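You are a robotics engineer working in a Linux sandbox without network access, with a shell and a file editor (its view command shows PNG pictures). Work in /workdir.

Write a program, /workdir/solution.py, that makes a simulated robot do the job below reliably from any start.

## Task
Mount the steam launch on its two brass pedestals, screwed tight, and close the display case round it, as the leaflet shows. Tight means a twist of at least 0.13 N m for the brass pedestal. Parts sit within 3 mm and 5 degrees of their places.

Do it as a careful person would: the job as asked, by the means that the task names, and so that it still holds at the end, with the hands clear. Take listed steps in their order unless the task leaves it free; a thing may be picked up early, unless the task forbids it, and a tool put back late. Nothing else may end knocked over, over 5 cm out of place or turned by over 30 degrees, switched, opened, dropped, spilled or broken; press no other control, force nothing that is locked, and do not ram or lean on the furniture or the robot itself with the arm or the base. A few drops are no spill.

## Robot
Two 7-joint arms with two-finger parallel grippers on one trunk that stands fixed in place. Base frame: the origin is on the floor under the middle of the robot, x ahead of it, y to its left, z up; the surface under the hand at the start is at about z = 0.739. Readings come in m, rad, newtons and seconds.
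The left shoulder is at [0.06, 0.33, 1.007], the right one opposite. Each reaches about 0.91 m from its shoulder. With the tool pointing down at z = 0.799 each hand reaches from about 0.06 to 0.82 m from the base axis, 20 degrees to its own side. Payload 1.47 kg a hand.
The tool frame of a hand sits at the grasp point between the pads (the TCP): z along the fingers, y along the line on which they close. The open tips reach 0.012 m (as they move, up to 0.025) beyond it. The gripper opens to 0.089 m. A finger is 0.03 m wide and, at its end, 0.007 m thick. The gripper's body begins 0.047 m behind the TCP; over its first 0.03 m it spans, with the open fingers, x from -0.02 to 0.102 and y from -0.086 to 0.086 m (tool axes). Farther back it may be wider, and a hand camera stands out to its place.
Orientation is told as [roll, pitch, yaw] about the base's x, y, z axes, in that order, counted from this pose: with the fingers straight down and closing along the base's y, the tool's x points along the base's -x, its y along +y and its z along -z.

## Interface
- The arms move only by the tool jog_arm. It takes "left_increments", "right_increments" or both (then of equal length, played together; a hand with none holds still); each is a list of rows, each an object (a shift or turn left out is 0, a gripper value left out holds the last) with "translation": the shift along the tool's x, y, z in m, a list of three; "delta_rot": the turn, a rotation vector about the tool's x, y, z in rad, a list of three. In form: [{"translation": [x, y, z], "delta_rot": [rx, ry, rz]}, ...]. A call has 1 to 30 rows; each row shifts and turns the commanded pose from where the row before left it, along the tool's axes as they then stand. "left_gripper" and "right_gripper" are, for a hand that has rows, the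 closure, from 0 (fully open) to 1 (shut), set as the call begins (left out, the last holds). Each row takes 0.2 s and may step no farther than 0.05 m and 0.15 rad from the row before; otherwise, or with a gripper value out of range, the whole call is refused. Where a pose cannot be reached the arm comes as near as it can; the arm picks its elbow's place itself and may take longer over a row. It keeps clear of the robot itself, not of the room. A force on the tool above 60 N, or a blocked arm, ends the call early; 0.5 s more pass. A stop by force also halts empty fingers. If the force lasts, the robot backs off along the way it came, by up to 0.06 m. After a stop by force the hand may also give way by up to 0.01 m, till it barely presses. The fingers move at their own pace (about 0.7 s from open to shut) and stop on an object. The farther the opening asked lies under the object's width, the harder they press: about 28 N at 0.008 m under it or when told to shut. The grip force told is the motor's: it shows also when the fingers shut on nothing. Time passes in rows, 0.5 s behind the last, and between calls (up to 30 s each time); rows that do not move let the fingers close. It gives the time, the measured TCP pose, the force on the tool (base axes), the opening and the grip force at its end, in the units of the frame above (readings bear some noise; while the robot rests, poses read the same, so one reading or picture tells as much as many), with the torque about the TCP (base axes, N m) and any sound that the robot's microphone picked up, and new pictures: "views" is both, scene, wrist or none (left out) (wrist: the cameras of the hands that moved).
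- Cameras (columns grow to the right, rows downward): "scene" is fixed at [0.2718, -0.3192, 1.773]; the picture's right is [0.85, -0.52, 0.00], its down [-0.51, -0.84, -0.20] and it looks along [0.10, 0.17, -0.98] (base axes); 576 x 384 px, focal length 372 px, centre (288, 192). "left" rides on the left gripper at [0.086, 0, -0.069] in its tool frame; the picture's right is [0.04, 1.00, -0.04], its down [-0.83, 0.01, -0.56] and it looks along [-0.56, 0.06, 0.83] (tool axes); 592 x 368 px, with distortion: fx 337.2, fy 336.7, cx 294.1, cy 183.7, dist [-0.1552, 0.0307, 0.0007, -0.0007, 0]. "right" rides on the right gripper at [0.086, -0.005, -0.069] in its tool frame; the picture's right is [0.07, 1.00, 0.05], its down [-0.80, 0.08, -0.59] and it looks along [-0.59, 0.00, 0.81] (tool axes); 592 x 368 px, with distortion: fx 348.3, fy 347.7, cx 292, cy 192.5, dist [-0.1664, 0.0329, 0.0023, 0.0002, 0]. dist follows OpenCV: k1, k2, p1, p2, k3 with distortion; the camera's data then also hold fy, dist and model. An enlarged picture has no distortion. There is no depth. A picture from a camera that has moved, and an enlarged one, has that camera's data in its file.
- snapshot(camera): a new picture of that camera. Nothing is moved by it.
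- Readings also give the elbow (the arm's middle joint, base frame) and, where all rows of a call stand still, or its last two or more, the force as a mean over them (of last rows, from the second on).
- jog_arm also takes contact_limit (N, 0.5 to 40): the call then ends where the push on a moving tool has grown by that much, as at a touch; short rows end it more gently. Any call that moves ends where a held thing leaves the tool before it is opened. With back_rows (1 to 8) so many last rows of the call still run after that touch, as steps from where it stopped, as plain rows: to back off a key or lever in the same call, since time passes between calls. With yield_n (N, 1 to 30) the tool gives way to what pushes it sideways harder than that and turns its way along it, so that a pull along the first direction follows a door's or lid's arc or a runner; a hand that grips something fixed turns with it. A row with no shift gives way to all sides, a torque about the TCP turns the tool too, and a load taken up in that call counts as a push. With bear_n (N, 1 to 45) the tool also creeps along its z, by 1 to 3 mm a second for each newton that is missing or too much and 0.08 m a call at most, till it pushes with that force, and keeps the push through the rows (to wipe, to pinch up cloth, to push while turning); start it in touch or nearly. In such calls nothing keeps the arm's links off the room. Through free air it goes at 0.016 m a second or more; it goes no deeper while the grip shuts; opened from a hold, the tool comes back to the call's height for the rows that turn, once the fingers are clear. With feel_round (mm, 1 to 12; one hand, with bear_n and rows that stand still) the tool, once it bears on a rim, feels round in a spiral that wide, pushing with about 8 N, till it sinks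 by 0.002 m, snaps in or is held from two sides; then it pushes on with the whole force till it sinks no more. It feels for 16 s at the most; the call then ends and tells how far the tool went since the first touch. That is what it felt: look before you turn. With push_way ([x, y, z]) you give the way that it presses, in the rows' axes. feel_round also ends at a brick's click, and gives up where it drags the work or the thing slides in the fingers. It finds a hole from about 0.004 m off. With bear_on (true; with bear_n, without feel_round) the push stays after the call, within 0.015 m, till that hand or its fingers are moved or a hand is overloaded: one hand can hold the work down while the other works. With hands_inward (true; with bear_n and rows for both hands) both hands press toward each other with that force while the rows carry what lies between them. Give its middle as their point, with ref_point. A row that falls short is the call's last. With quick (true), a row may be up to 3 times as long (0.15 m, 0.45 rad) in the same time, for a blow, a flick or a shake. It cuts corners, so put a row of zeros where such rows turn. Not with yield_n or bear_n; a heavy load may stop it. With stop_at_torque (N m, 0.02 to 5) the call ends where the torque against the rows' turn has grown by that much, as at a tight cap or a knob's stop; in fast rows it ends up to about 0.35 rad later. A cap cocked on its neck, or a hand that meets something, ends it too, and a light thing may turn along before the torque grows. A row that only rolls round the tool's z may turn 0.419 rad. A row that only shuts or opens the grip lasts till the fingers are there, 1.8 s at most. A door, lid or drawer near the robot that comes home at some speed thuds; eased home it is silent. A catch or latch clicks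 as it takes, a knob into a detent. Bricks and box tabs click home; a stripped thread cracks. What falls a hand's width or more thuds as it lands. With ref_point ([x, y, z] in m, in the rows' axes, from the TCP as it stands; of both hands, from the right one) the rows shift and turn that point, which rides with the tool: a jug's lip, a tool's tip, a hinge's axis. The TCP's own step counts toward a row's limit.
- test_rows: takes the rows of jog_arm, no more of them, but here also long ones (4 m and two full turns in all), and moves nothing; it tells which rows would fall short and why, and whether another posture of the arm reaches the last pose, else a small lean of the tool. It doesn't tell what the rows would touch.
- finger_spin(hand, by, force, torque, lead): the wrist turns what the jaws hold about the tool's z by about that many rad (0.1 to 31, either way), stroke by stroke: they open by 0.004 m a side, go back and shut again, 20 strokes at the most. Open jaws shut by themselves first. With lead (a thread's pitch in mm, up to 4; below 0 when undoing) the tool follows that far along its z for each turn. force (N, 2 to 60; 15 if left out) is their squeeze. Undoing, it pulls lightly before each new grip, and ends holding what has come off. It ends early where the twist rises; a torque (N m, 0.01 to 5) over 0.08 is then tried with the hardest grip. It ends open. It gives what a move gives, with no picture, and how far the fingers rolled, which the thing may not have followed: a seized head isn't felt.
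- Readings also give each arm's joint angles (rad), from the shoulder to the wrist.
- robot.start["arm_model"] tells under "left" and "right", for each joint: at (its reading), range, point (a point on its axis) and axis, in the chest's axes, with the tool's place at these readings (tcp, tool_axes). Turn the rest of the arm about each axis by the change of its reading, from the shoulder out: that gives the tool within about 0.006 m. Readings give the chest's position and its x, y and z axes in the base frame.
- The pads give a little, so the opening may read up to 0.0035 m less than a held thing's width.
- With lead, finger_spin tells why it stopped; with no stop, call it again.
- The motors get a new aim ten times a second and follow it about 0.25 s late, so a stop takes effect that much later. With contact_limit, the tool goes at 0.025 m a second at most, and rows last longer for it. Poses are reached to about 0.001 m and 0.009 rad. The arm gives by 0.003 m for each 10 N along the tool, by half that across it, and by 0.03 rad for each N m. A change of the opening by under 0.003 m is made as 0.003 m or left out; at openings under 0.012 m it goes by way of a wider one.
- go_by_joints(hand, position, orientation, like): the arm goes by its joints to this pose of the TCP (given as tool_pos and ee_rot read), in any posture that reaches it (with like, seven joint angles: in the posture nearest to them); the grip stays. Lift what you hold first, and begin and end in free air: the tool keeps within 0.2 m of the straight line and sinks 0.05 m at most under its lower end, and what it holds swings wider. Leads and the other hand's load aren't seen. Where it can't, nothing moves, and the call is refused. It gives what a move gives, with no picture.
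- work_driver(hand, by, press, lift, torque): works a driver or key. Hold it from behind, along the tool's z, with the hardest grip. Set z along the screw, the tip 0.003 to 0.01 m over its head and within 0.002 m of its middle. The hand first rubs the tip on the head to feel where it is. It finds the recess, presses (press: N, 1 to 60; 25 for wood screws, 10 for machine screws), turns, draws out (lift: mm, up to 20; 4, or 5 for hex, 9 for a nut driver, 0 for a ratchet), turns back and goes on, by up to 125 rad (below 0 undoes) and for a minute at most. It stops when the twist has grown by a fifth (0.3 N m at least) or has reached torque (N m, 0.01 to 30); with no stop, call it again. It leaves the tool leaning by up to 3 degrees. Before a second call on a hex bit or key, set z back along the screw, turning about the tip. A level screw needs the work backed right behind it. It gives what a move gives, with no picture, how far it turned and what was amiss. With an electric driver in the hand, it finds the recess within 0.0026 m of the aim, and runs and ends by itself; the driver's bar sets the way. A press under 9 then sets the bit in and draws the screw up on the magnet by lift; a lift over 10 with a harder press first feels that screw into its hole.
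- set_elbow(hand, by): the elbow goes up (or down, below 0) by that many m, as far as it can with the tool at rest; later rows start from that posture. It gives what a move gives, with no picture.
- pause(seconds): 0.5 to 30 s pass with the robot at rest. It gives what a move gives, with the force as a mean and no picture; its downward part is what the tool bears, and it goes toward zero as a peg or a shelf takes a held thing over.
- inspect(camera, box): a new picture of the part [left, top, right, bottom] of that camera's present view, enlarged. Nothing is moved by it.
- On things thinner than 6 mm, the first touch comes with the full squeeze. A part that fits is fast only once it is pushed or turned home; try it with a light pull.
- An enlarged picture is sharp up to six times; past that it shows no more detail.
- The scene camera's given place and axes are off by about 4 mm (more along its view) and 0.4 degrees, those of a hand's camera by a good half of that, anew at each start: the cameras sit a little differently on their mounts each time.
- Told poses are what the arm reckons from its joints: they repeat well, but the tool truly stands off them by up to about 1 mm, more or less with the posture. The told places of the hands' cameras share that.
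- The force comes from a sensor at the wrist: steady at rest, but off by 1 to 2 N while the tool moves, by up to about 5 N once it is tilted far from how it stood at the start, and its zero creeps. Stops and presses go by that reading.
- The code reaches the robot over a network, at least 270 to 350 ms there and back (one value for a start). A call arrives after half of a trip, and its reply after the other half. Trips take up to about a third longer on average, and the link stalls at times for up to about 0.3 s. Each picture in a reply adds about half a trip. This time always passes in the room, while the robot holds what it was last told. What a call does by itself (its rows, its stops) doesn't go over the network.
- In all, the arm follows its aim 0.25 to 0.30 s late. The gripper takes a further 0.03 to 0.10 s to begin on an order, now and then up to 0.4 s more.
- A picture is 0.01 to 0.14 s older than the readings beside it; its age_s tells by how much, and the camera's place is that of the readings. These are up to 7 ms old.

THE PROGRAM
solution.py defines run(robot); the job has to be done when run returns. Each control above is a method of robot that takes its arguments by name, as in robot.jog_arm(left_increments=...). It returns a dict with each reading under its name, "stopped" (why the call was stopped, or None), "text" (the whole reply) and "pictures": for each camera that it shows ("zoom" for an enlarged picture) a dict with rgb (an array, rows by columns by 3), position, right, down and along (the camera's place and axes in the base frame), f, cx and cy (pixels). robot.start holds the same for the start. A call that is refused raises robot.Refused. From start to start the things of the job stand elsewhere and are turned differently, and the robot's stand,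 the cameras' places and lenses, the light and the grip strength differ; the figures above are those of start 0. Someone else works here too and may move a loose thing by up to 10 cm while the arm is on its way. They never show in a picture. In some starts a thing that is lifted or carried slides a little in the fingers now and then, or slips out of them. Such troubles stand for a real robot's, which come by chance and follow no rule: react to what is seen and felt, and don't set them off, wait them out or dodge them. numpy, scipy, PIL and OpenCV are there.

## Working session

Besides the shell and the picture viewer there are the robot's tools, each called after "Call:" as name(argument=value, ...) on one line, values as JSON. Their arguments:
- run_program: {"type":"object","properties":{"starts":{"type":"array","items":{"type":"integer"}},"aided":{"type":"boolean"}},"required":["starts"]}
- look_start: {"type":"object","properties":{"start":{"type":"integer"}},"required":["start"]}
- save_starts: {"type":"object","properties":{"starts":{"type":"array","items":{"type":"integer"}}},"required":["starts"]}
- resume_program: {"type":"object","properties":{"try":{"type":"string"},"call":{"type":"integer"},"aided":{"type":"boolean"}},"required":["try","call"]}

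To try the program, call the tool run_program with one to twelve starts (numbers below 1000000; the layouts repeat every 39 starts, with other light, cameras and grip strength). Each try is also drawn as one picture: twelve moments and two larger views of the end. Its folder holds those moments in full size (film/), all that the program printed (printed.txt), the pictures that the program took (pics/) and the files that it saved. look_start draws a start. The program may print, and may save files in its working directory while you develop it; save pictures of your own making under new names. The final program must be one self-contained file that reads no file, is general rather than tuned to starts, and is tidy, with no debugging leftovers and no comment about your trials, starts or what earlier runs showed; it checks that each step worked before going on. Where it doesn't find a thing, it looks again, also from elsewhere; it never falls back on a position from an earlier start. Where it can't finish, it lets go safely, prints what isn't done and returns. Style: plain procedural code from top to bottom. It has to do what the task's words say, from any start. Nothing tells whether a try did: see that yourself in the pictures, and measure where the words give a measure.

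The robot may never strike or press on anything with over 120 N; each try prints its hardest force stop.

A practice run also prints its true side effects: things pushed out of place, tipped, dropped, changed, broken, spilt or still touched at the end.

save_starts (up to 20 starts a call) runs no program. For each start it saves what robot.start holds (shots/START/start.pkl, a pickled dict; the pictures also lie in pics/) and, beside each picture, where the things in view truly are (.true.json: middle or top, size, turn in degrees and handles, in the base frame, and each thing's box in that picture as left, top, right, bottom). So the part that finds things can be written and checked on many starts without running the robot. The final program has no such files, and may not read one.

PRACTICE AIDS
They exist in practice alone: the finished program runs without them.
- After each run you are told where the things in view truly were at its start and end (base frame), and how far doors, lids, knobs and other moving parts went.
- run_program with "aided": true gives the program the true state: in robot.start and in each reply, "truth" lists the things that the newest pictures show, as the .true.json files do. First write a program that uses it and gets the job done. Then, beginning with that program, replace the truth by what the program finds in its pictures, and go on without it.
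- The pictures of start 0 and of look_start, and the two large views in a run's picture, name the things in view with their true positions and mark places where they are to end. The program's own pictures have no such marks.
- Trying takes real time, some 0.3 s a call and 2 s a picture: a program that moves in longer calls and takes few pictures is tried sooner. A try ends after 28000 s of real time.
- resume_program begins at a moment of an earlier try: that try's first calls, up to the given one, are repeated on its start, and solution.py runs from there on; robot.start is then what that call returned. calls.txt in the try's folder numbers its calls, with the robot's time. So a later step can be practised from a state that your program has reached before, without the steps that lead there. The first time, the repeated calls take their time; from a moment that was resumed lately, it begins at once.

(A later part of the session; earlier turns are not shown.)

```bash
cd /workdir/dev; cat src/00_head.py src/10_geom.py src/20_arm.py
```

```text
"""Mount the steam launch on its pedestals and close the display case round it."""
from itertools import product

import cv2
import numpy as np
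from scipy import ndimage
from scipy.spatial import ConvexHull
from scipy.spatial.distance import cdist
from scipy.spatial.transform import Rotation

MM = 0.001
X, Y, Z = np.eye(3)
HANDS = ("left", "right")
TOOL_DOWN = np.diag([-1.0, 1.0, -1.0])
FULL_OPENING = 0.0888
TABLE_HEIGHT = 0.739
CHANCE = np.random.default_rng(1)

# All that the program has learnt so far: readings, aims, camera corrections and the things found.
known = {}


class Trouble(Exception):
    """A step did not work out."""


# ---------------------------------------------------------------- geometry

def unit(v):
    v = np.asarray(v, float)
    return v / np.maximum(np.linalg.norm(v, axis=-1, keepdims=True), 1e-12)


def pose(rotation, position):
    out = np.eye(4)
    out[:3, :3] = rotation
    out[:3, 3] = position
    return out


def shift(v):
    return pose(np.eye(3), v)


def turn(vector):
    return pose(cv2.Rodrigues(np.array(vector, float))[0], (0, 0, 0))


def turn_about(point, vector):
    return shift(point) @ turn(vector) @ shift(-np.asarray(point))


def nudge(values):
    return pose(turn(values[3:])[:3, :3], values[:3])


def inverse(frame):
    return pose(frame[:3, :3].T, -frame[:3, :3].T @ frame[:3, 3])


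def carry(frame, points):
    return np.asarray(points) @ frame[:3, :3].T + frame[:3, 3]


def turn_of(frame):
    return Rotation.from_matrix(frame[:3, :3]).as_rotvec()


def heading(v):
    return np.arctan2(v[1], v[0])


def level(angle):
    return np.array([np.cos(angle), np.sin(angle), 0.0])


def wrap(angle):
    return (angle + np.pi) % (2 * np.pi) - np.pi


def angle_between(a, b):
    return np.arctan2(np.linalg.norm(np.cross(a, b)), np.dot(a, b))


def apart(a, b):
    """Distance and angle between two poses."""
    return np.linalg.norm(a[:3, 3] - b[:3, 3]), np.linalg.norm(turn_of(inverse(a) @ b))


def between(a, b, share):
    out = a @ turn(share * turn_of(inverse(a) @ b))
    out[:3, 3] += share * (b[:3, 3] - a[:3, 3])
    return out


# ---------------------------------------------------------------- the arms

def measure_arm(start, hand):
    """The arm's joints, tool and link lengths with all joints at zero, in the base frame."""
    model = start["arm_model"][hand]
    moved = shift(start["chest position"])
    points, axes = [], []
    for point, axis, at in zip(model["point"], model["axis"], model["at"]):
        points.append(carry(moved, point))
        axes.append(moved[:3, :3] @ unit(axis))
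        moved = moved @ turn_about(point, -at * unit(axis))
    tool = moved @ pose(Rotation.from_matrix(np.transpose(model["tool_axes"])).as_matrix(), model["tcp"])
    return {"points": np.array(points), "axes": np.array(axes), "tool": tool, "range": np.array(model["range"]),
            "upper": points[3] - points[1], "fore": points[5] - points[3], "wrist": tool[:3, 3] - points[5]}


def arm_at(hand, joints):
    """Elbow, wrist and tool pose at these joint angles."""
    arm = known["arm"][hand]
    moved, places = np.eye(4), []
    for point, axis, angle in zip(arm["points"], arm["axes"], joints):
        places.append(carry(moved, point))
        moved = moved @ turn_about(point, angle * axis)
    return places[3], places[5], moved @ arm["tool"]


def postures(hand, tools):
    """For each tool pose, with the elbow up: joint angles, reach to spare, elbow and wrist."""
    arm = known["arm"][hand]
    tools = np.reshape(tools, (-1, 4, 4))
    shoulder = arm["points"][1]
    upper, fore = np.linalg.norm(arm["upper"]), np.linalg.norm(arm["fore"])
    upper_lean, fore_lean = (np.arctan2(arm[link][0], arm[link][2]) for link in ("upper", "fore"))
    along = tools[:, :3, 2]
    heel = tools[:, :3, 3] - arm["wrist"][2] * along - shoulder
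    forearm = unit(heel * (1, 1, 0))
    for _ in range(10):
        hinge = unit(np.cross(forearm, along))
        inward = np.cross(hinge, along)
        wrist = heel - arm["wrist"][0] * inward
        span = np.linalg.norm(wrist, axis=1)
        outward = unit(wrist * (1, 1, 0))
        slope = np.arccos(wrist[:, 2] / span)
        upper_slope = slope - np.arccos(np.clip((upper ** 2 + span ** 2 - fore ** 2) / (2 * upper * span), -1, 1))
        fore_slope = slope + np.arccos(np.clip((fore ** 2 + span ** 2 - upper ** 2) / (2 * fore * span), -1, 1))
        pitch = (fore_slope - fore_lean)[:, None]
        forearm = np.sin(pitch) * outward + np.cos(pitch) * Z
    side = np.cross(Z, outward)

    def signed(a, b, axis):
        return np.arctan2(np.sum(np.cross(a, b) * axis, 1), np.sum(a * b, 1))

    joints = np.stack([np.arctan2(outward[:, 1], outward[:, 0]), upper_slope - upper_lean, 0 * span,
                       pitch[:, 0] - upper_slope + upper_lean, signed(side, hinge, forearm),
                       signed(forearm, along, hinge), signed(-inward, tools[:, :3, 0], along)], 1)
    joints *= np.sign(arm["axes"].sum(1))
    elbow = upper * (np.sin(upper_slope)[:, None] * outward + np.cos(upper_slope)[:, None] * Z)
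    return joints, upper + fore - span, elbow + shoulder, wrist + shoulder


def act(control, **arguments):
    reply = getattr(known["robot"], control)(**arguments)
    known["reading"].update(reply)
    for hand, (name, grip) in known["held"].items():
        known["at"][name] = tool_pose(hand) @ grip
    return reply


def tool_pose(hand):
    reading = known["reading"]
    return pose(Rotation.from_euler("xyz", reading[hand + "_ee_rot"]).as_matrix() @ TOOL_DOWN,
                reading[hand + "_tool_pos"])


def shoulder_of(hand):
    return known["arm"][hand]["points"][1]


def joints_of(hand):
    return np.array(known["reading"][hand + "_joint angles"])


def opening(hand):
    return known["reading"][hand + "_grip_width"]


def force(hand):
    return np.array(known["reading"][hand + "_contact_force"])


def twist(hand):
    return known["reading"][hand + "_wrist_torque"][2]


def follow(hand, path, width=None, **options):
    """Send one row for each pose of the path. True if nothing stopped it."""
    if width is not None:
        options[hand + "_gripper"] = float(np.clip(1 - width / FULL_OPENING, 0, 1))
    for first in range(0, len(path), 30):
        rows = []
        for goal in path[first:first + 30]:
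            step = inverse(known["aim"][hand]) @ goal
            rows.append({"translation": step[:3, 3].round(7).tolist(), "delta_rot": turn_of(step).round(7).tolist()})
            known["aim"][hand] = goal
        reply = act("jog_arm", **{hand + "_increments": rows}, **options)
        stopped = reply["stopped"] or "out of reach" in reply["text"]
        if stopped:
            known["aim"][hand] = tool_pose(hand)
        if hand in known["held"] and opening(hand) < 0.4 * known["width"][hand]:
            raise Trouble(f"the {known['held'].pop(hand)[0]} slipped out of the fingers")
        if stopped:
            return False
    return True


def line(a, b, step=0.04, swing=0.13):
    distance, angle = apart(a, b)
    count = max(1, int(np.ceil(max(distance / step, angle / swing))))
    return [between(a, b, (i + 1) / count) for i in range(count)]


def move(hand, goal, step=0.04, swing=0.13, **options):
    return follow(hand, line(known["aim"][hand], goal, step, swing), **options)


def steady(hand, share):
    """The motors move in small steps, so a single reading tells only roughly where the tool is aimed."""
    known["aim"][hand] = between(known["aim"][hand], tool_pose(hand), share)


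def glide(hand, goal, step=0.03):
    """Go straight to a goal in free air."""
    if not move(hand, goal, step):
        raise Trouble(f"the {hand} hand was stopped on its way")
    steady(hand, 0.4)


def raised(frame, height):
    return shift(height * Z) @ frame


def lift(hand, height, step=0.012):
    return move(hand, raised(known["aim"][hand], height), step)


def press(hand, newtons, idle, most=0.012):
    """Push down, by the most at most, till the upward force is that much over its idle reading. True if it is."""
    floor = known["aim"][hand][2, 3] - most
    while (missing := newtons - force(hand)[2] + idle) > 0 and known["aim"][hand][2, 3] > floor:
        if not lift(hand, -np.clip(0.4 * missing, 1.2, 3) * MM, 0.0015):
            raise Trouble(f"the {hand} hand could not press on")
    return missing <= 0


def lower(hand, depth, newtons, step=0.004):
    """Go straight down by the depth or till the tool rests on something with that force. True if it went all the way."""
    idle, goal = force(hand)[2], raised(known["aim"][hand], -depth)
    while known["aim"][hand][2, 3] > goal[2, 3] and not move(hand, goal, step, contact_limit=newtons):
        if "row's line" not in known["reading"]["text"]:
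            raise Trouble(f"the {hand} hand was stopped on its way down")
        known["aim"][hand] = raised(goal, tool_pose(hand)[2, 3] - goal[2, 3])
        if press(hand, newtons, idle, (1.5 + 0.4 * newtons) * MM):
            return False
    return True


def relieve(hand):
    """Stop pushing down."""
    if (give := tool_pose(hand)[2, 3] - known["aim"][hand][2, 3]) > MM:
        lift(hand, give)


def set_fingers(hand, width):
    follow(hand, [known["aim"][hand]] * 2, width)


def camera_pose(picture):
    axes = np.transpose([picture["right"], picture["down"], picture["along"]])
    return pose(Rotation.from_matrix(axes).as_matrix(), picture["position"])


def wake(robot):
    start = robot.start
    known.clear()
    known.update(robot=robot, reading=dict(start), lens=start["pictures"], size=1.01,
                 at={}, held={}, width={}, felt={}, parked={}, done=[], side={}, via=set(),
                 fix={camera: np.zeros(7) for camera in start["pictures"]},
                 arm={hand: measure_arm(start, hand) for hand in HANDS})
    known["aim"] = {hand: tool_pose(hand) for hand in HANDS}
    known["mount"] = {hand: inverse(tool_pose(hand)) @ camera_pose(start["pictures"][hand]) for hand in HANDS}
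```

```bash
cd /workdir/dev; cat src/30_solids.py src/35_things.py src/40_camera.py
```

```text
# ---------------------------------------------------------------- shapes

def hull_planes(points):
    return np.unique(ConvexHull(np.reshape(points, (-1, 3))).equations.round(7), axis=0)


def loft(rings, paint, convex=True):
    """A solid through anticlockwise rings of points (mm): its edges, faces and convex pieces."""
    rings = np.array(rings, float) * MM
    ahead = np.roll(rings, -1, 1)
    areas = np.cross(ahead[1:] - rings[:-1], rings[1:] - ahead[:-1]) / 2
    sides = unit(areas)
    caps = [unit(np.cross(rings[i], ahead[i]).sum(0)) * np.ones_like(rings[:1]) for i in (0, -1)]
    faces = np.concatenate([-caps[0], sides, caps[1]])
    round_edges = np.stack([rings, ahead, faces[1:], faces[:-1]], 2).reshape(-1, 4, 3)
    up_edges = np.stack([rings[:-1], rings[1:], np.roll(sides, 1, 1), sides], 2).reshape(-1, 4, 3)
    pieces = [rings] if convex else [rings[i:i + 2] for i in range(len(rings) - 1)]
    return {"rings": rings, "edges": np.concatenate([round_edges, up_edges]), "paint": paint,
            "pieces": [hull_planes(piece) for piece in pieces]}


def prism(outline, low, high, paint):
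    outline = np.array(outline, float)
    if cv2.contourArea(outline.astype(np.float32), True) < 0:
        outline = outline[::-1]
    return loft([[(x, y, z) for x, y in outline] for z in (low, high)], paint)


def block(xs, ys, zs, paint):
    return prism([(xs[0], ys[0]), (xs[1], ys[0]), (xs[1], ys[1]), (xs[0], ys[1])], *zs, paint)


def slab(half_length, half_width, low, high, paint):
    return block((-half_length, half_length), (-half_width, half_width), (low, high), paint)


def turned(x, profile, paint, sides=24, convex=True):
    """A solid of revolution about an upright axis at x; the profile lists (radius, height)."""
    angles = (np.arange(sides) + 0.5) * 2 * np.pi / sides
    return loft([[(x + r * np.cos(a), r * np.sin(a), z) for a in angles] for r, z in profile], paint, convex)


def hidden(eye, points, pieces):
    """Which points lie behind or within one of the convex pieces, as seen from the eye."""
    out = np.zeros(len(points), bool)
    for planes in pieces:
        at_eye = planes[:, :3] @ eye + planes[:, 3] + 0.05 * MM
        slope = (points - eye) @ planes[:, :3].T
        share = -at_eye / np.where(slope == 0, 1e-12, slope)
        enters = np.where(slope < 0, share, 0).max(1)
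        leaves = np.where(slope >= 0, share, 1).min(1)
        out |= np.maximum(enters, 0) < np.minimum(leaves, 1)
    return out


def tip_length(width):
    """How far the finger tips reach beyond the TCP at this opening."""
    return np.sqrt(0.055 ** 2 - (width / 2 - 0.009) ** 2) - 0.0297


def finger_corners(width):
    """The corners of each finger, a little oversize, in the tool's frame."""
    gap, tip = width / 2 / MM - 1.5, tip_length(width) / MM + 2
    return MM * np.array([[(x, side * (gap + y), tip - z) for x in (-18, 18) for y, z in
                           ((0, 0), (10, 0), (22, 25), (48, 55), (48, 80), (0, 80))] for side in (-1, 1)])


# The kit's parts in mm at nominal size; known["size"] scales them all alike.
# Base: x along its length, name plate toward -y. Launch: x toward the bow. z is up and 0 at the bottom.
FLOOR, POST_TOP, POST_X, POST_Y, STUD_X, STUD_TOP = 20.8, 132.7, 127.06, 49.32, 42.6, 30.2
FOOT_RADIUS, FOOT_HEIGHT, PEDESTAL_HEIGHT = 12.35, 10.5, 30.45
KEEL, DECK, BEAM, ROOF, FUNNEL_X = 13.5, 41.2, 45.0, 57.7, 9.45
PANE_LENGTH, PANE_HEIGHT, PANE_THICKNESS = {"short pane": 89.95, "long pane": 245.4}, 110.9, 2.88
LID_TOP, LID_REBATE, KNOB_RADIUS, KNOB_TOP = 11.2, 6.5, 10.4, 31.3
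BOARD_THICKNESS = 11.5
PITCH, FLAT = 0.8 * MM, np.pi / 6
PEDESTALS = ("pedestal 1", "pedestal 2")
RACK = {"long pane 1": (20, 282, 3.7), "long pane 2": (20, 316.5, 3.7),
        "short pane 1": (85.5, 202.5, 3.7), "short pane 2": (85.5, 236.5, 3.7)}
WALL = 0.66


def base_shape():
    half, groove, back = 7.63, 1.67, 3.83
    post = [(half, half), (-half, half), (-half, groove), (-back, groove), (-back, -groove), (-half, -groove),
            (-half, -half), (-groove, -half), (-groove, -back), (groove, -back), (groove, -half), (half, -half)]
    return ([slab(144, 66.3, 0, 8.4, "mahogany"), slab(138.6, 60.6, 8.4, FLOOR, "mahogany")]
            + [prism([(i * (POST_X + x), j * (POST_Y + y)) for x, y in post], FLOOR, POST_TOP, "mahogany")
               for i in (-1, 1) for j in (-1, 1)]
            + [turned(i * STUD_X, [(2.4, FLOOR), (2.4, STUD_TOP - 1.4), (1.45, STUD_TOP)], "steel", 16)
               for i in (-1, 1)])


def pedestal_shape():
    neck = [(8.55, 11.45), (5.68, 15.25), (5.12, 21), (6.17, 25.8), (7.6, 27.5), (7.6, PEDESTAL_HEIGHT)]
    return [turned(0, [(FOOT_RADIUS, 0), (FOOT_RADIUS, FOOT_HEIGHT), (11.4, 11.45)], "brass", 12),
            turned(0, neck, "brass", convex=False),
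            turned(0, [(3.8, PEDESTAL_HEIGHT - 1), (3.8, PEDESTAL_HEIGHT)], "brass", 16)]


def launch_shape():
    along = [-1, -.98, -.93, -.84, -.72, -.55, -.3, 0, .25, .45, .62, .78, .9, .97, 1]
    breadth = [1.7, 6.4, 11.3, 15.65, 18.9, 21.3, 22.4, 22.5, 22.1, 20.65, 17.9, 13.5, 8.35, 3.6, 0.3]
    along, breadth = np.r_[along, along[::-1]], np.r_[np.negative(breadth), breadth[::-1]]
    lines = [np.c_[along * np.where(along < 0, stern, bow), breadth * share, np.full(len(along), z)]
             for stern, bow, share, z in ((73, 82, 0.2, 15.9), (80, 88, 0.62, 20), (87.9, 91.9, 0.86, 27.3),
                                          (95.2, 95.2, 1, DECK))]
    return [loft(lines[:3], "green"), dict(loft(lines[2:], "white"), top="deck"),
            block((-75.8, 79.4), (-3.2, 3.2), (KEEL, 17), "green"),
            block((-62.3, -17.3), (-12.9, 12.9), (DECK, 56.1), "cabin"),
            block((-64.3, -15.25), (-14.45, 14.45), (56.1, ROOF), "white"),
            block((-9, 26.15), (-8.1, 8.1), (DECK, 48.1), "white"),
            block((45.55, 60.4), (-7.25, 7.25), (DECK, 44.4), "mahogany"),
            turned(FUNNEL_X, [(4.8, 48.1), (4.8, 73), (6.2, 76.8)], "brass", 16, convex=False),
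            turned(77.8, [(2, DECK), (2, 47.3)], "brass", 8),
            *(turned(i * STUD_X, [(0.6, 0), (1.6, 2.5), (1.6, KEEL)], "brass", 8) for i in (-1, 1))]


def lid_shape():
    knob = [(8.3, LID_TOP), (8.3, 13), (4, 15.5), (4, 21), (KNOB_RADIUS, 22.6), (KNOB_RADIUS, 29.8), (8.9, KNOB_TOP)]
    bars = [block((-140.2, 140.2), (i * 43.4, i * 62.5), (0, LID_TOP), "mahogany") for i in (-1, 1)]
    bars += [block(xs, (-62.5, 62.5), (0, LID_TOP), "mahogany")
             for xs in ((-140.2, -121.2), (-11.4, 11.4), (121.2, 140.2))]
    return [dict(slab(140.2, 62.5, 0, LID_TOP, "mahogany"), pieces=[bar["pieces"][0] for bar in bars]),
            turned(0, knob, "brass", convex=False),
            *(block((i * 11.4, i * 121.2), (-43.4, 43.4), (LID_TOP - 0.1, LID_TOP), "window") for i in (-1, 1))]


def board_shape():
    return [slab(156.4, 369.5, -BOARD_THICKNESS, 0, "felt"), block((-97.5, -75), (0, 112), (0, 20.5), "oak"),
            block((-69, -47), (272, 324), (0, 14), "oak"), block((84, 106), (272, 324), (0, 14), "oak"),
            block((56, 114), (193, 245), (0, 14), "oak")]


def surroundings_shape():
    """Round the board: the table, the spaces in which the leaflet and the laundry may stand, and the wall."""
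    leaflet = [[(x, -340, z), (480, -340, z), (480, 340, z), (x, 340, z)] for x, z in ((170, -12), (275, 260))]
    return [block((-260, 900), (-900, 900), (-60, -BOARD_THICKNESS), "table"), loft(leaflet, "white"),
            block((-100, 600), (395, 900), (-12, 90), "white"), block((-1000, 900), (-900, -630), (-60, 1200), "wall")]


SURROUNDINGS = surroundings_shape()
SHAPES = {"base": base_shape(), "pedestal": pedestal_shape(), "launch": launch_shape(), "lid": lid_shape(),
          "board": board_shape(),
          **{kind: [slab(length / 2, PANE_THICKNESS / 2, 0, PANE_HEIGHT, "glass")]
             for kind, length in PANE_LENGTH.items()}}


def kind_of(name):
    return name.rstrip(" 12")


def shape_of(name):
    return SHAPES[kind_of(name)]


def corners_of(name):
    return np.concatenate([solid["rings"].reshape(-1, 3) for solid in shape_of(name)]) * known["size"]


def sized(millimetres):
    return np.asarray(millimetres, float) * MM * known["size"]


def spot(frame, millimetres):
    """A point of a part, given in its nominal mm, in the base frame."""
    return carry(frame, sized(millimetres))


def place(frame, points):
    """Points of a shape, at the parts' present size, in the base frame."""
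    return carry(frame, np.asarray(points) * known["size"])


def middle_of(name):
    corners = corners_of(name)
    return carry(known["at"][name], (corners.min(0) + corners.max(0)) / 2)


def things_but(*names, view=None):
    """Shapes and frames of the other things; with a view, what was held is where it was then."""
    frames = {**known["at"], **(view or {}).get("held", {})}
    return [(shape_of(name), frame) for name, frame in frames.items() if name not in names]


# ---------------------------------------------------------------- cameras

def as_view(picture, camera):
    view = {"rgb": picture["rgb"], "camera": camera, "told": camera_pose(picture),
            "focal": np.array([picture["f"], picture.get("fy", picture["f"])]),
            "centre": np.array([picture["cx"], picture["cy"]]) - 0.5, "dist": picture.get("dist"),
            "held": {name: known["at"][name] for name, _ in known["held"].values()}}
    if camera in HANDS:
        view.update(tool=view["told"] @ inverse(known["mount"][camera]), width=opening(camera))
    return view


def eye_of(view):
    return view["told"] @ nudge(known["fix"][view["camera"]][:6])


def focal_of(view):
    return view["focal"] * (1 + known["fix"][view["camera"]][6])


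def through_lens(view, local):
    """Pixels of points that are given in the camera's frame."""
    flat = local[..., :2] / np.maximum(local[..., 2:], 0.01)
    if view["dist"] is not None:
        k1, k2, p1, p2 = view["dist"][:4]
        x, y = flat[..., 0], flat[..., 1]
        r2 = np.minimum(x * x + y * y, 4)
        radial = 1 + k1 * r2 + k2 * r2 * r2
        flat = np.stack([x * radial + 2 * p1 * x * y + p2 * (r2 + 2 * x * x),
                         y * radial + p1 * (r2 + 2 * y * y) + 2 * p2 * x * y], -1)
    return np.where(local[..., 2:] > 0.01, flat * focal_of(view) + view["centre"], -1e4)


def project(view, points):
    return through_lens(view, carry(inverse(eye_of(view)), points))


def rays(view, pixels):
    flat = (np.reshape(pixels, (-1, 2)) - view["centre"]) / focal_of(view)
    if view["dist"] is not None:
        flat = cv2.undistortPointsIter(flat[:, None], np.eye(3), np.array(view["dist"], float), None, None,
                                       (cv2.TERM_CRITERIA_COUNT, 30, 0))[:, 0]
    return unit(np.c_[flat, np.ones(len(flat))]) @ eye_of(view)[:3, :3].T


def in_frame(view, pixels, margin=2):
    height, width = view["rgb"].shape[:2]
    return np.all((pixels >= margin) & (pixels <= np.array([width, height]) - 1 - margin), -1)


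def sample(image, pixels):
    flat = np.reshape(pixels, (-1, pixels.shape[-2], 2)).astype(np.float32)
    parts = [cv2.remap(image, flat[i:i + 30000], None, cv2.INTER_LINEAR, borderMode=cv2.BORDER_REPLICATE)
             for i in range(0, len(flat), 30000)]
    return np.concatenate(parts).reshape(pixels.shape[:-1] + image.shape[2:])


def behind_fingers(view, points):
    if "tool" not in view:
        return np.zeros(len(points), bool)
    if "fingers" not in view:
        view["fingers"] = [hull_planes(finger) for finger in finger_corners(view["width"])]
    to_tool = inverse(view["tool"])
    return hidden(carry(to_tool, eye_of(view)[:3, 3]), carry(to_tool, points), view["fingers"])


def foreseen_view(camera):
    """The camera's present view, without a new picture."""
    view = as_view(known["lens"][camera], camera)
    if camera in HANDS:
        view.update(tool=tool_pose(camera), told=tool_pose(camera) @ known["mount"][camera])
    return view


def snapshot(camera):
    return as_view(act("snapshot", camera=camera)["pictures"][camera], camera)


def close_up(camera, points, margin=0.01):
    """An enlarged picture of the points with a margin (m) round them."""
    view = foreseen_view(camera)
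    points = np.reshape(points, (-1, 3))
    pixels = project(view, points)
    size = np.array(view["rgb"].shape[1::-1])
    border = margin * view["focal"][0] / np.linalg.norm(points - view["told"][:3, 3], axis=1).min()
    low, high = np.clip(pixels.min(0) - border, 0, size), np.clip(pixels.max(0) + border, 0, size)
    half = np.maximum((high - low) / 2, size / 14)
    middle = np.clip((low + high) / 2, half, size - half)
    box = [int(round(edge)) for edge in (*(middle - half), *(middle + half))]
    return as_view(act("inspect", camera=camera, box=box)["pictures"]["zoom"], camera)
```

```bash
cd /workdir/dev; cat src/45_colour.py src/50_fit.py
```

```text
# ---------------------------------------------------------------- finding things by their colours

# Mean and spread of each paint's redness, yellowness and brightness, counted from the board's felt.
PAINTS = {"felt": ((0, 0, 0), (0.025, 0.025, 0.18)), "mahogany": ((0.46, 0.12, -0.2), (0.13, 0.12, 0.3)),
          "brass": ((0.08, 0.78, 0.25), (0.08, 0.22, 0.4)), "oak": ((0.24, 0.32, 0.2), (0.05, 0.1, 0.3)),
          "deck": ((0.21, 0.24, 0.38), (0.035, 0.08, 0.2)), "white": ((0.14, 0, 0.55), (0.03, 0.04, 0.3)),
          "green": ((-0.22, 0.06, -0.5), (0.13, 0.08, 0.3)), "cabin": ((0.3, 0.1, -0.65), (0.15, 0.15, 0.3))}


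def skin_of(shape, count=900):
    """Points spread evenly over the shape's outside, with normals and paints; of glass, only top and bottom."""
    corners, paints = [], []
    for solid in shape:
        rings, ahead = solid["rings"], np.roll(solid["rings"], -1, 1)
        middles = rings.mean(1, keepdims=True) + 0 * rings
        for paint, facets in ((solid["paint"], (rings[:-1], ahead[:-1], ahead[1:])),
                              (solid["paint"], (rings[:-1], ahead[1:], rings[1:])),
                              (solid["paint"], (middles[0], ahead[0], rings[0])),
                              (solid.get("top", solid["paint"]), (middles[-1], rings[-1], ahead[-1]))):
            corners.append(np.stack(facets, -2).reshape(-1, 3, 3))
            paints += [paint] * len(corners[-1])
    corners = np.concatenate(corners)
    areas = np.cross(corners[:, 1] - corners[:, 0], corners[:, 2] - corners[:, 0])
    sizes = np.linalg.norm(areas * (Z if paints[0] == "glass" else 1), axis=1)
    which = CHANCE.choice(len(sizes), count, p=sizes / sizes.sum())
    points = np.einsum("nc,nck->nk", CHANCE.dirichlet((1, 1, 1), count), corners[which])
    normals = unit(areas[which])
    bare = np.all([((points + 0.03 * MM * normals) @ piece[:, :3].T + piece[:, 3]).max(1) > 0
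                   for solid in shape for piece in solid["pieces"]], 0)
    return points[bare], normals[bare], np.array(paints)[which][bare]


SKINS = {kind: skin_of(shape) for kind, shape in SHAPES.items()}


def tints(view):
    """Redness, yellowness and brightness of each pixel, counted from the felt's: the greenest broad colour."""
    red, green, blue = np.moveaxis(np.log(cv2.GaussianBlur(view["rgb"].astype(np.float32), (0, 0), 0.7) + 6), -1, 0)
    tint = np.stack([red - green - 0.3 * (green - blue), green - blue, (red + green) / 2], -1)
    some = tint[::3, ::3].reshape(-1, 3)
    enough = len(some) // 25
    felt = known["felt"].get(view["camera"], (-0.14, 0.11, 4.45))
    some = some[np.all(np.abs(some - felt) < (0.1 if view["camera"] in known["felt"] else 0.2, 0.22, 0.4), 1)]
    if len(some) > enough:
        felt = np.median(some[np.argsort(some[:, 0])[enough // 2:enough * 3]], 0)
        for _ in range(5):
            felt = np.median(some[np.argsort(np.abs((some - felt) / (1, 2, 15)).max(1))[:max(enough, len(some) // 3)]], 0)
        known["felt"].setdefault(view["camera"], felt)
    return tint - np.float32(felt)


def glass_rims(tint):
    """How much each pixel looks like a pane's edge: a thin bar, paler or cooler than what lies beside it."""
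    disc = cv2.getStructuringElement(cv2.MORPH_ELLIPSE, (13, 13))
    warmth, brightness = tint[..., 0] + 0.8 * tint[..., 1], tint[..., 2]
    paler = cv2.morphologyEx(brightness, cv2.MORPH_TOPHAT, disc) / 0.2 * np.clip(2 - warmth / 0.1, 0, 1)
    cooler = cv2.morphologyEx(warmth, cv2.MORPH_BLACKHAT, disc) / 0.08 * np.clip(brightness / 0.15 - 0.3, 0, 1)
    return cv2.GaussianBlur(np.clip(np.maximum(paler, cooler), 0, 1), (0, 0), 1.2)


def paint_density(tint, paint):
    mean, spread = np.float32(PAINTS[paint])
    return np.exp(-0.5 * np.sum(((tint - mean) / spread) ** 2, -1)) / (15.75 * spread.prod())


def picture_density(tint):
    """How common each pixel's colour is in its picture."""
    cell = np.array([0.025, 0.03, 0.12])
    index = np.ravel_multi_index(np.moveaxis((tint / cell + (24, 12, 20)).astype(int), -1, 0), (64, 64, 32), "clip")
    counts = np.bincount(index.ravel(), minlength=64 * 64 * 32).reshape(64, 64, 32)
    return ndimage.gaussian_filter(counts / index.size / cell.prod(), 1.0).ravel()[index]


def cover(view, points):
    """The pixels within the outline of the points."""
    mask = np.zeros(view["rgb"].shape[:2], np.uint8)
    pixels = project(view, points)
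    pixels = pixels[np.abs(pixels).max(1) < 5000]
    if len(pixels):
        cv2.fillConvexPoly(mask, cv2.convexHull(pixels.round().astype(np.int32)), 1)
    return cv2.dilate(mask, np.ones((7, 7), np.uint8)) > 0


def evidence(view, name):
    """For each paint of the thing, a map of how much the pixels speak for it, the other things allowed for."""
    tint = tints(view)
    usual = picture_density(tint) if name == "launch" else np.sqrt(0.3 * picture_density(tint))
    shown = np.pad(np.ones(np.subtract(usual.shape, 2), bool), 1)
    for finger in finger_corners(view["width"]) if "tool" in view else ():
        shown &= ~cover(view, carry(view["tool"], finger))
    for shape, frame in things_but(name, view=view):
        for solid in shape:
            lines = place(frame, np.linspace(solid["edges"][:, 0], solid["edges"][:, 1], 4, axis=1))
            if solid["paint"] == "glass" and "pane" in name:
                shown &= ~cover(view, lines[:4].reshape(-1, 3)) & ~cover(view, lines[4:8].reshape(-1, 3))
            elif solid["paint"] in PAINTS and solid["paint"] != "felt":
                covered = cover(view, lines.reshape(-1, 3))
                usual[covered] += 2 * paint_density(tint[covered], solid["paint"])
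    if "pane" in name:
        return {"glass": np.float32(shown * (2.5 * glass_rims(tint) - 0.7))}
    odds = {paint: paint_density(tint, paint) / usual for paint in set(SKINS[kind_of(name)][2]) & set(PAINTS)}
    return {paint: np.float32(shown * np.log((0.25 + ratio) / (1 + ratio / 15))) for paint, ratio in odds.items()}


def colour_scores(name, frames, views, maps, count=900):
    """How well the pictures' colours agree with the thing standing in each of the frames."""
    points, normals, paints = (part[:count] for part in SKINS[kind_of(name)])
    total = np.zeros(len(frames))
    for view, paint_maps in zip(views, maps):
        seen = np.float32(inverse(eye_of(view)) @ frames)
        axes = seen[:, :3, :3].transpose(0, 2, 1)
        for paint, paint_map in paint_maps.items():
            if np.any(paints == paint):
                local = np.float32(points[paints == paint] * known["size"]) @ axes + seen[:, None, :3, 3]
                facing = -np.sum(np.float32(normals[paints == paint]) @ axes * local, 2) / np.linalg.norm(local, axis=2)
                weights = 0.5 if paint == "glass" else np.maximum(facing, 0)
                total += np.sum(weights * sample(paint_map, through_lens(view, local)), 1)
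    return total / len(points) / len(views)


def resting_frames(name, values):
    """Frames for rows of x, y, height of the lowest point, heading and roll about the thing's own x."""
    corners = corners_of(name)
    middle = np.array([0, 0, (corners[:, 2].max() + corners[:, 2].min()) / 2])
    outline = cv2.convexHull(np.float32(corners - middle)[:, 1:].copy())[:, 0]
    frames = np.tile(np.eye(4), (len(values), 1, 1))
    frames[:, :3, :3] = Rotation.from_euler("ZX", values[:, 3:]).as_matrix()
    frames[:, :3, 3] = values[:, :3] - frames[:, :3, :3] @ middle
    frames[:, 2, 3] -= (frames[:, 2, 1:3] @ outline.T).min(1)
    return frames


def hunt(name, views, ground, low, high, tries=30000):
    """The frame that fits the colours best, and its score. low and high bound resting_frames' values on ground."""
    maps = [evidence(view, name) for view in views]
    length = np.ptp(corners_of(name), axis=0).max()
    stride = np.array([0.1 * length, 0.1 * length, 0.008, 0.2, 0.3]) + (0.002, 0.002, 0, 0.008 / length, 0)
    values = CHANCE.uniform(low, high, (tries, 1, 5))
    for count, kept, brood in ((60, 1500, 1), (200, 240, 12), (200, 100, 25), (200, 50, 40), (300, 24, 50),
                               (300, 12, 60), (500, 6, 70), (500, 4, 80), (500, 2, 100), (900, 1, 100), (900, 1, 1)):
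        frames = ground @ resting_frames(name, values.reshape(-1, 5))
        scores = colour_scores(name, frames, views, maps, count).reshape(values.shape[:2])
        best = values[np.arange(len(values)), scores.argmax(1)][np.argsort(-scores.max(1))[:kept]]
        steps = CHANCE.normal(size=(len(best), brood, 5)) * stride * np.linspace(0, 1, brood)[:, None]
        values, stride = np.clip(best[:, None] + steps, low, high), 0.8 * stride
    return ground @ resting_frames(name, best)[0], scores.max()


# ---------------------------------------------------------------- fitting shapes to edges

CAMERA_SPREAD = (0.002, 0.002, 0.005, 0.004, 0.004, 0.004, 0.004)
LOOSE = (0.01, 0.01, 0.01, 0.2, 0.2, 0.2)
LEVEL = (0.01, 0.01, 0.01, 1e-5, 1e-5, 0.2)
SLIDING = (0.01, 0.01, 1e-6, 1e-5, 1e-5, 0.2)


def behind(view, points, shape, frame):
    to_shape = inverse(frame)
    pieces = [piece for solid in shape if solid["paint"] not in ("glass", "window") for piece in solid["pieces"]]
    return hidden(carry(to_shape, eye_of(view)[:3, 3]) / known["size"], carry(to_shape, points) / known["size"], pieces)


def visible_edges(view, shape, frame, others):
    """Points, some pixels apart, on those edges of the shape that the view shows, and the edges' directions."""
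    edges = np.concatenate([solid["edges"] for solid in shape])
    clear = np.concatenate([np.full(len(solid["edges"]), solid["paint"] == "glass") for solid in shape])
    eye = carry(inverse(frame), eye_of(view)[:3, 3]) / known["size"]
    sight = eye - edges[:, :2].mean(1)
    facing = np.einsum("nk,nfk->nf", sight, edges[:, 2:]) > 0
    sharp = np.sum(edges[:, 2] * edges[:, 3], 1) < 0.75
    shown = (facing[:, 0] != facing[:, 1]) | (facing[:, 0] & sharp) | clear
    spans = edges[:, 1] - edges[:, 0]
    lengths = view["focal"][0] * np.linalg.norm(np.cross(spans, unit(sight)), axis=1) / np.linalg.norm(sight, axis=1)
    ends = np.cumsum(lengths * shown)
    marks = np.arange(2.0, ends[-1], 5.0)
    which = np.searchsorted(ends, marks)
    shares = 1 - (ends[which] - marks) / lengths[which]
    points = edges[which, 0] + shares[:, None] * spans[which]
    keep = np.flatnonzero(in_frame(view, project(view, place(frame, points)), 4))
    spots = place(frame, points[keep])
    covered = behind_fingers(view, spots)
    for other_shape, other_frame in [(shape, frame), *others]:
        covered |= behind(view, spots, other_shape, other_frame)
    keep = keep[~covered]
    return points[keep], unit(spans[which[keep]]), which[keep], shares[keep]


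def edge_marks(view, shape, frame, others, reach):
    """For points on the shape's edges, the steps in colour that lie across them within reach (m)."""
    points, directions, which, shares = visible_edges(view, shape, frame, others)
    if len(points) < 3:
        return None
    spots = place(frame, points)
    pixels = project(view, spots)
    tangents = unit(project(view, place(frame, points + 0.2 * MM * directions)) - pixels)
    normals = tangents[:, ::-1] * (1, -1)
    grain = np.linalg.norm(spots - eye_of(view)[:3, 3], axis=1) / view["focal"][0]
    half = int(np.clip(reach / np.median(grain), 3, 70)) + 3
    offsets = np.arange(-half, half + 1.0)
    image = view["rgb"].astype(np.float32)
    across = pixels[:, None] + offsets[:, None] * normals[:, None]
    profile = np.mean([sample(image, across + k * tangents[:, None]) for k in (-2.4, -1.2, 0, 1.2, 2.4)], 0)
    slope = np.linalg.norm(ndimage.gaussian_filter1d(profile, 0.9, axis=1, order=1), axis=2)
    strength = slope / (ndimage.gaussian_filter1d(profile.mean(2), 2, axis=1) + 40)
    left, middle, right = slope[:, :-2], slope[:, 1:-1], slope[:, 2:]
    peaks = (middle > left) & (middle >= right)
    finer = np.where(peaks, 0.5 * (left - right) / np.minimum(left - 2 * middle + right, -1e-6), 0)
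    weights = peaks * np.clip((strength[:, 1:-1] - 0.012) / 0.06, 0, 1)
    best = np.argsort(-weights, 1)[:, :8]
    return {"view": view, "points": points, "pixels": pixels, "normals": normals, "grain": grain,
            "which": which, "shares": shares,
            "at": np.take_along_axis(offsets[1:-1] + finer, best, 1), "weights": np.take_along_axis(weights, best, 1)}


def pull_of_edges(marks, offsets, blur):
    """Where the near steps in colour pull each point (pixels), and how surely."""
    width = np.maximum(blur / marks["grain"], 0.7)[:, None]
    near = marks["weights"] * np.exp(-0.5 * ((marks["at"] - offsets[:, None]) / width) ** 2)
    total = near.sum(1)
    return (near * marks["at"]).sum(1) / np.maximum(total, 1e-9), total / (total + 0.25)


def fit(name, frame, views, doubt, freedom, resize=0.0, cameras=()):
    """Lay a part's shape on the edges in the views, from a frame that is up to doubt (m) off.

    freedom tells how far it may shift along and turn about its own axes, resize how far the parts' size may change.
    The cameras named are corrected too. Gives the frame and the share of its edges that were seen.
    """
    shape = shape_of(name)
    middle = corners_of(name)[:, 2].max() / 2 * Z
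    spread = np.r_[freedom, CAMERA_SPREAD * len(cameras), [resize] * bool(resize)]
    values = np.concatenate([np.zeros(6), *(known["fix"][camera] for camera in cameras), [0] * bool(resize)])
    size = known["size"]

    def adopt(trial):
        known["fix"].update({camera: trial[6 + 7 * i:13 + 7 * i] for i, camera in enumerate(cameras)})
        known["size"] = size + trial[-1] * bool(resize)
        return frame @ shift(middle) @ nudge(trial[:6]) @ shift(-middle)

    def offsets(trial):
        moved = adopt(trial)
        return np.concatenate([np.sum((project(m["view"], place(moved, m["points"])) - m["pixels"]) * m["normals"], 1)
                               for m in found])

    support = 0.0
    for blur in np.geomspace(doubt, 0.15 * MM, int(np.log2(doubt / MM) + 5)):
        found = [edge_marks(view, shape, adopt(values), things_but(name, view=view), 3 * blur) for view in views]
        found = [marks for marks in found if marks]
        if not found:
            return frame, 0.0
        marks = {key: np.concatenate([m[key] for m in found]) for key in ("grain", "at", "weights")}
        now = offsets(values)
        slopes = np.transpose([offsets(values + step) - now for step in 1e-6 * np.eye(len(values))]) / 1e-6
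        for _ in range(12):
            wanted, sure = pull_of_edges(marks, now, blur)
            weights = sure / np.maximum(2 * blur / marks["grain"], 1.5) ** 2
            change = np.linalg.solve(slopes.T @ (slopes * weights[:, None]) + np.diag(spread ** -2),
                                     slopes.T @ (weights * (wanted - now)) - values * spread ** -2)
            values, now = values + change, now + slopes @ change
        support = np.mean(sure > 0.25)
    return adopt(values), support
```

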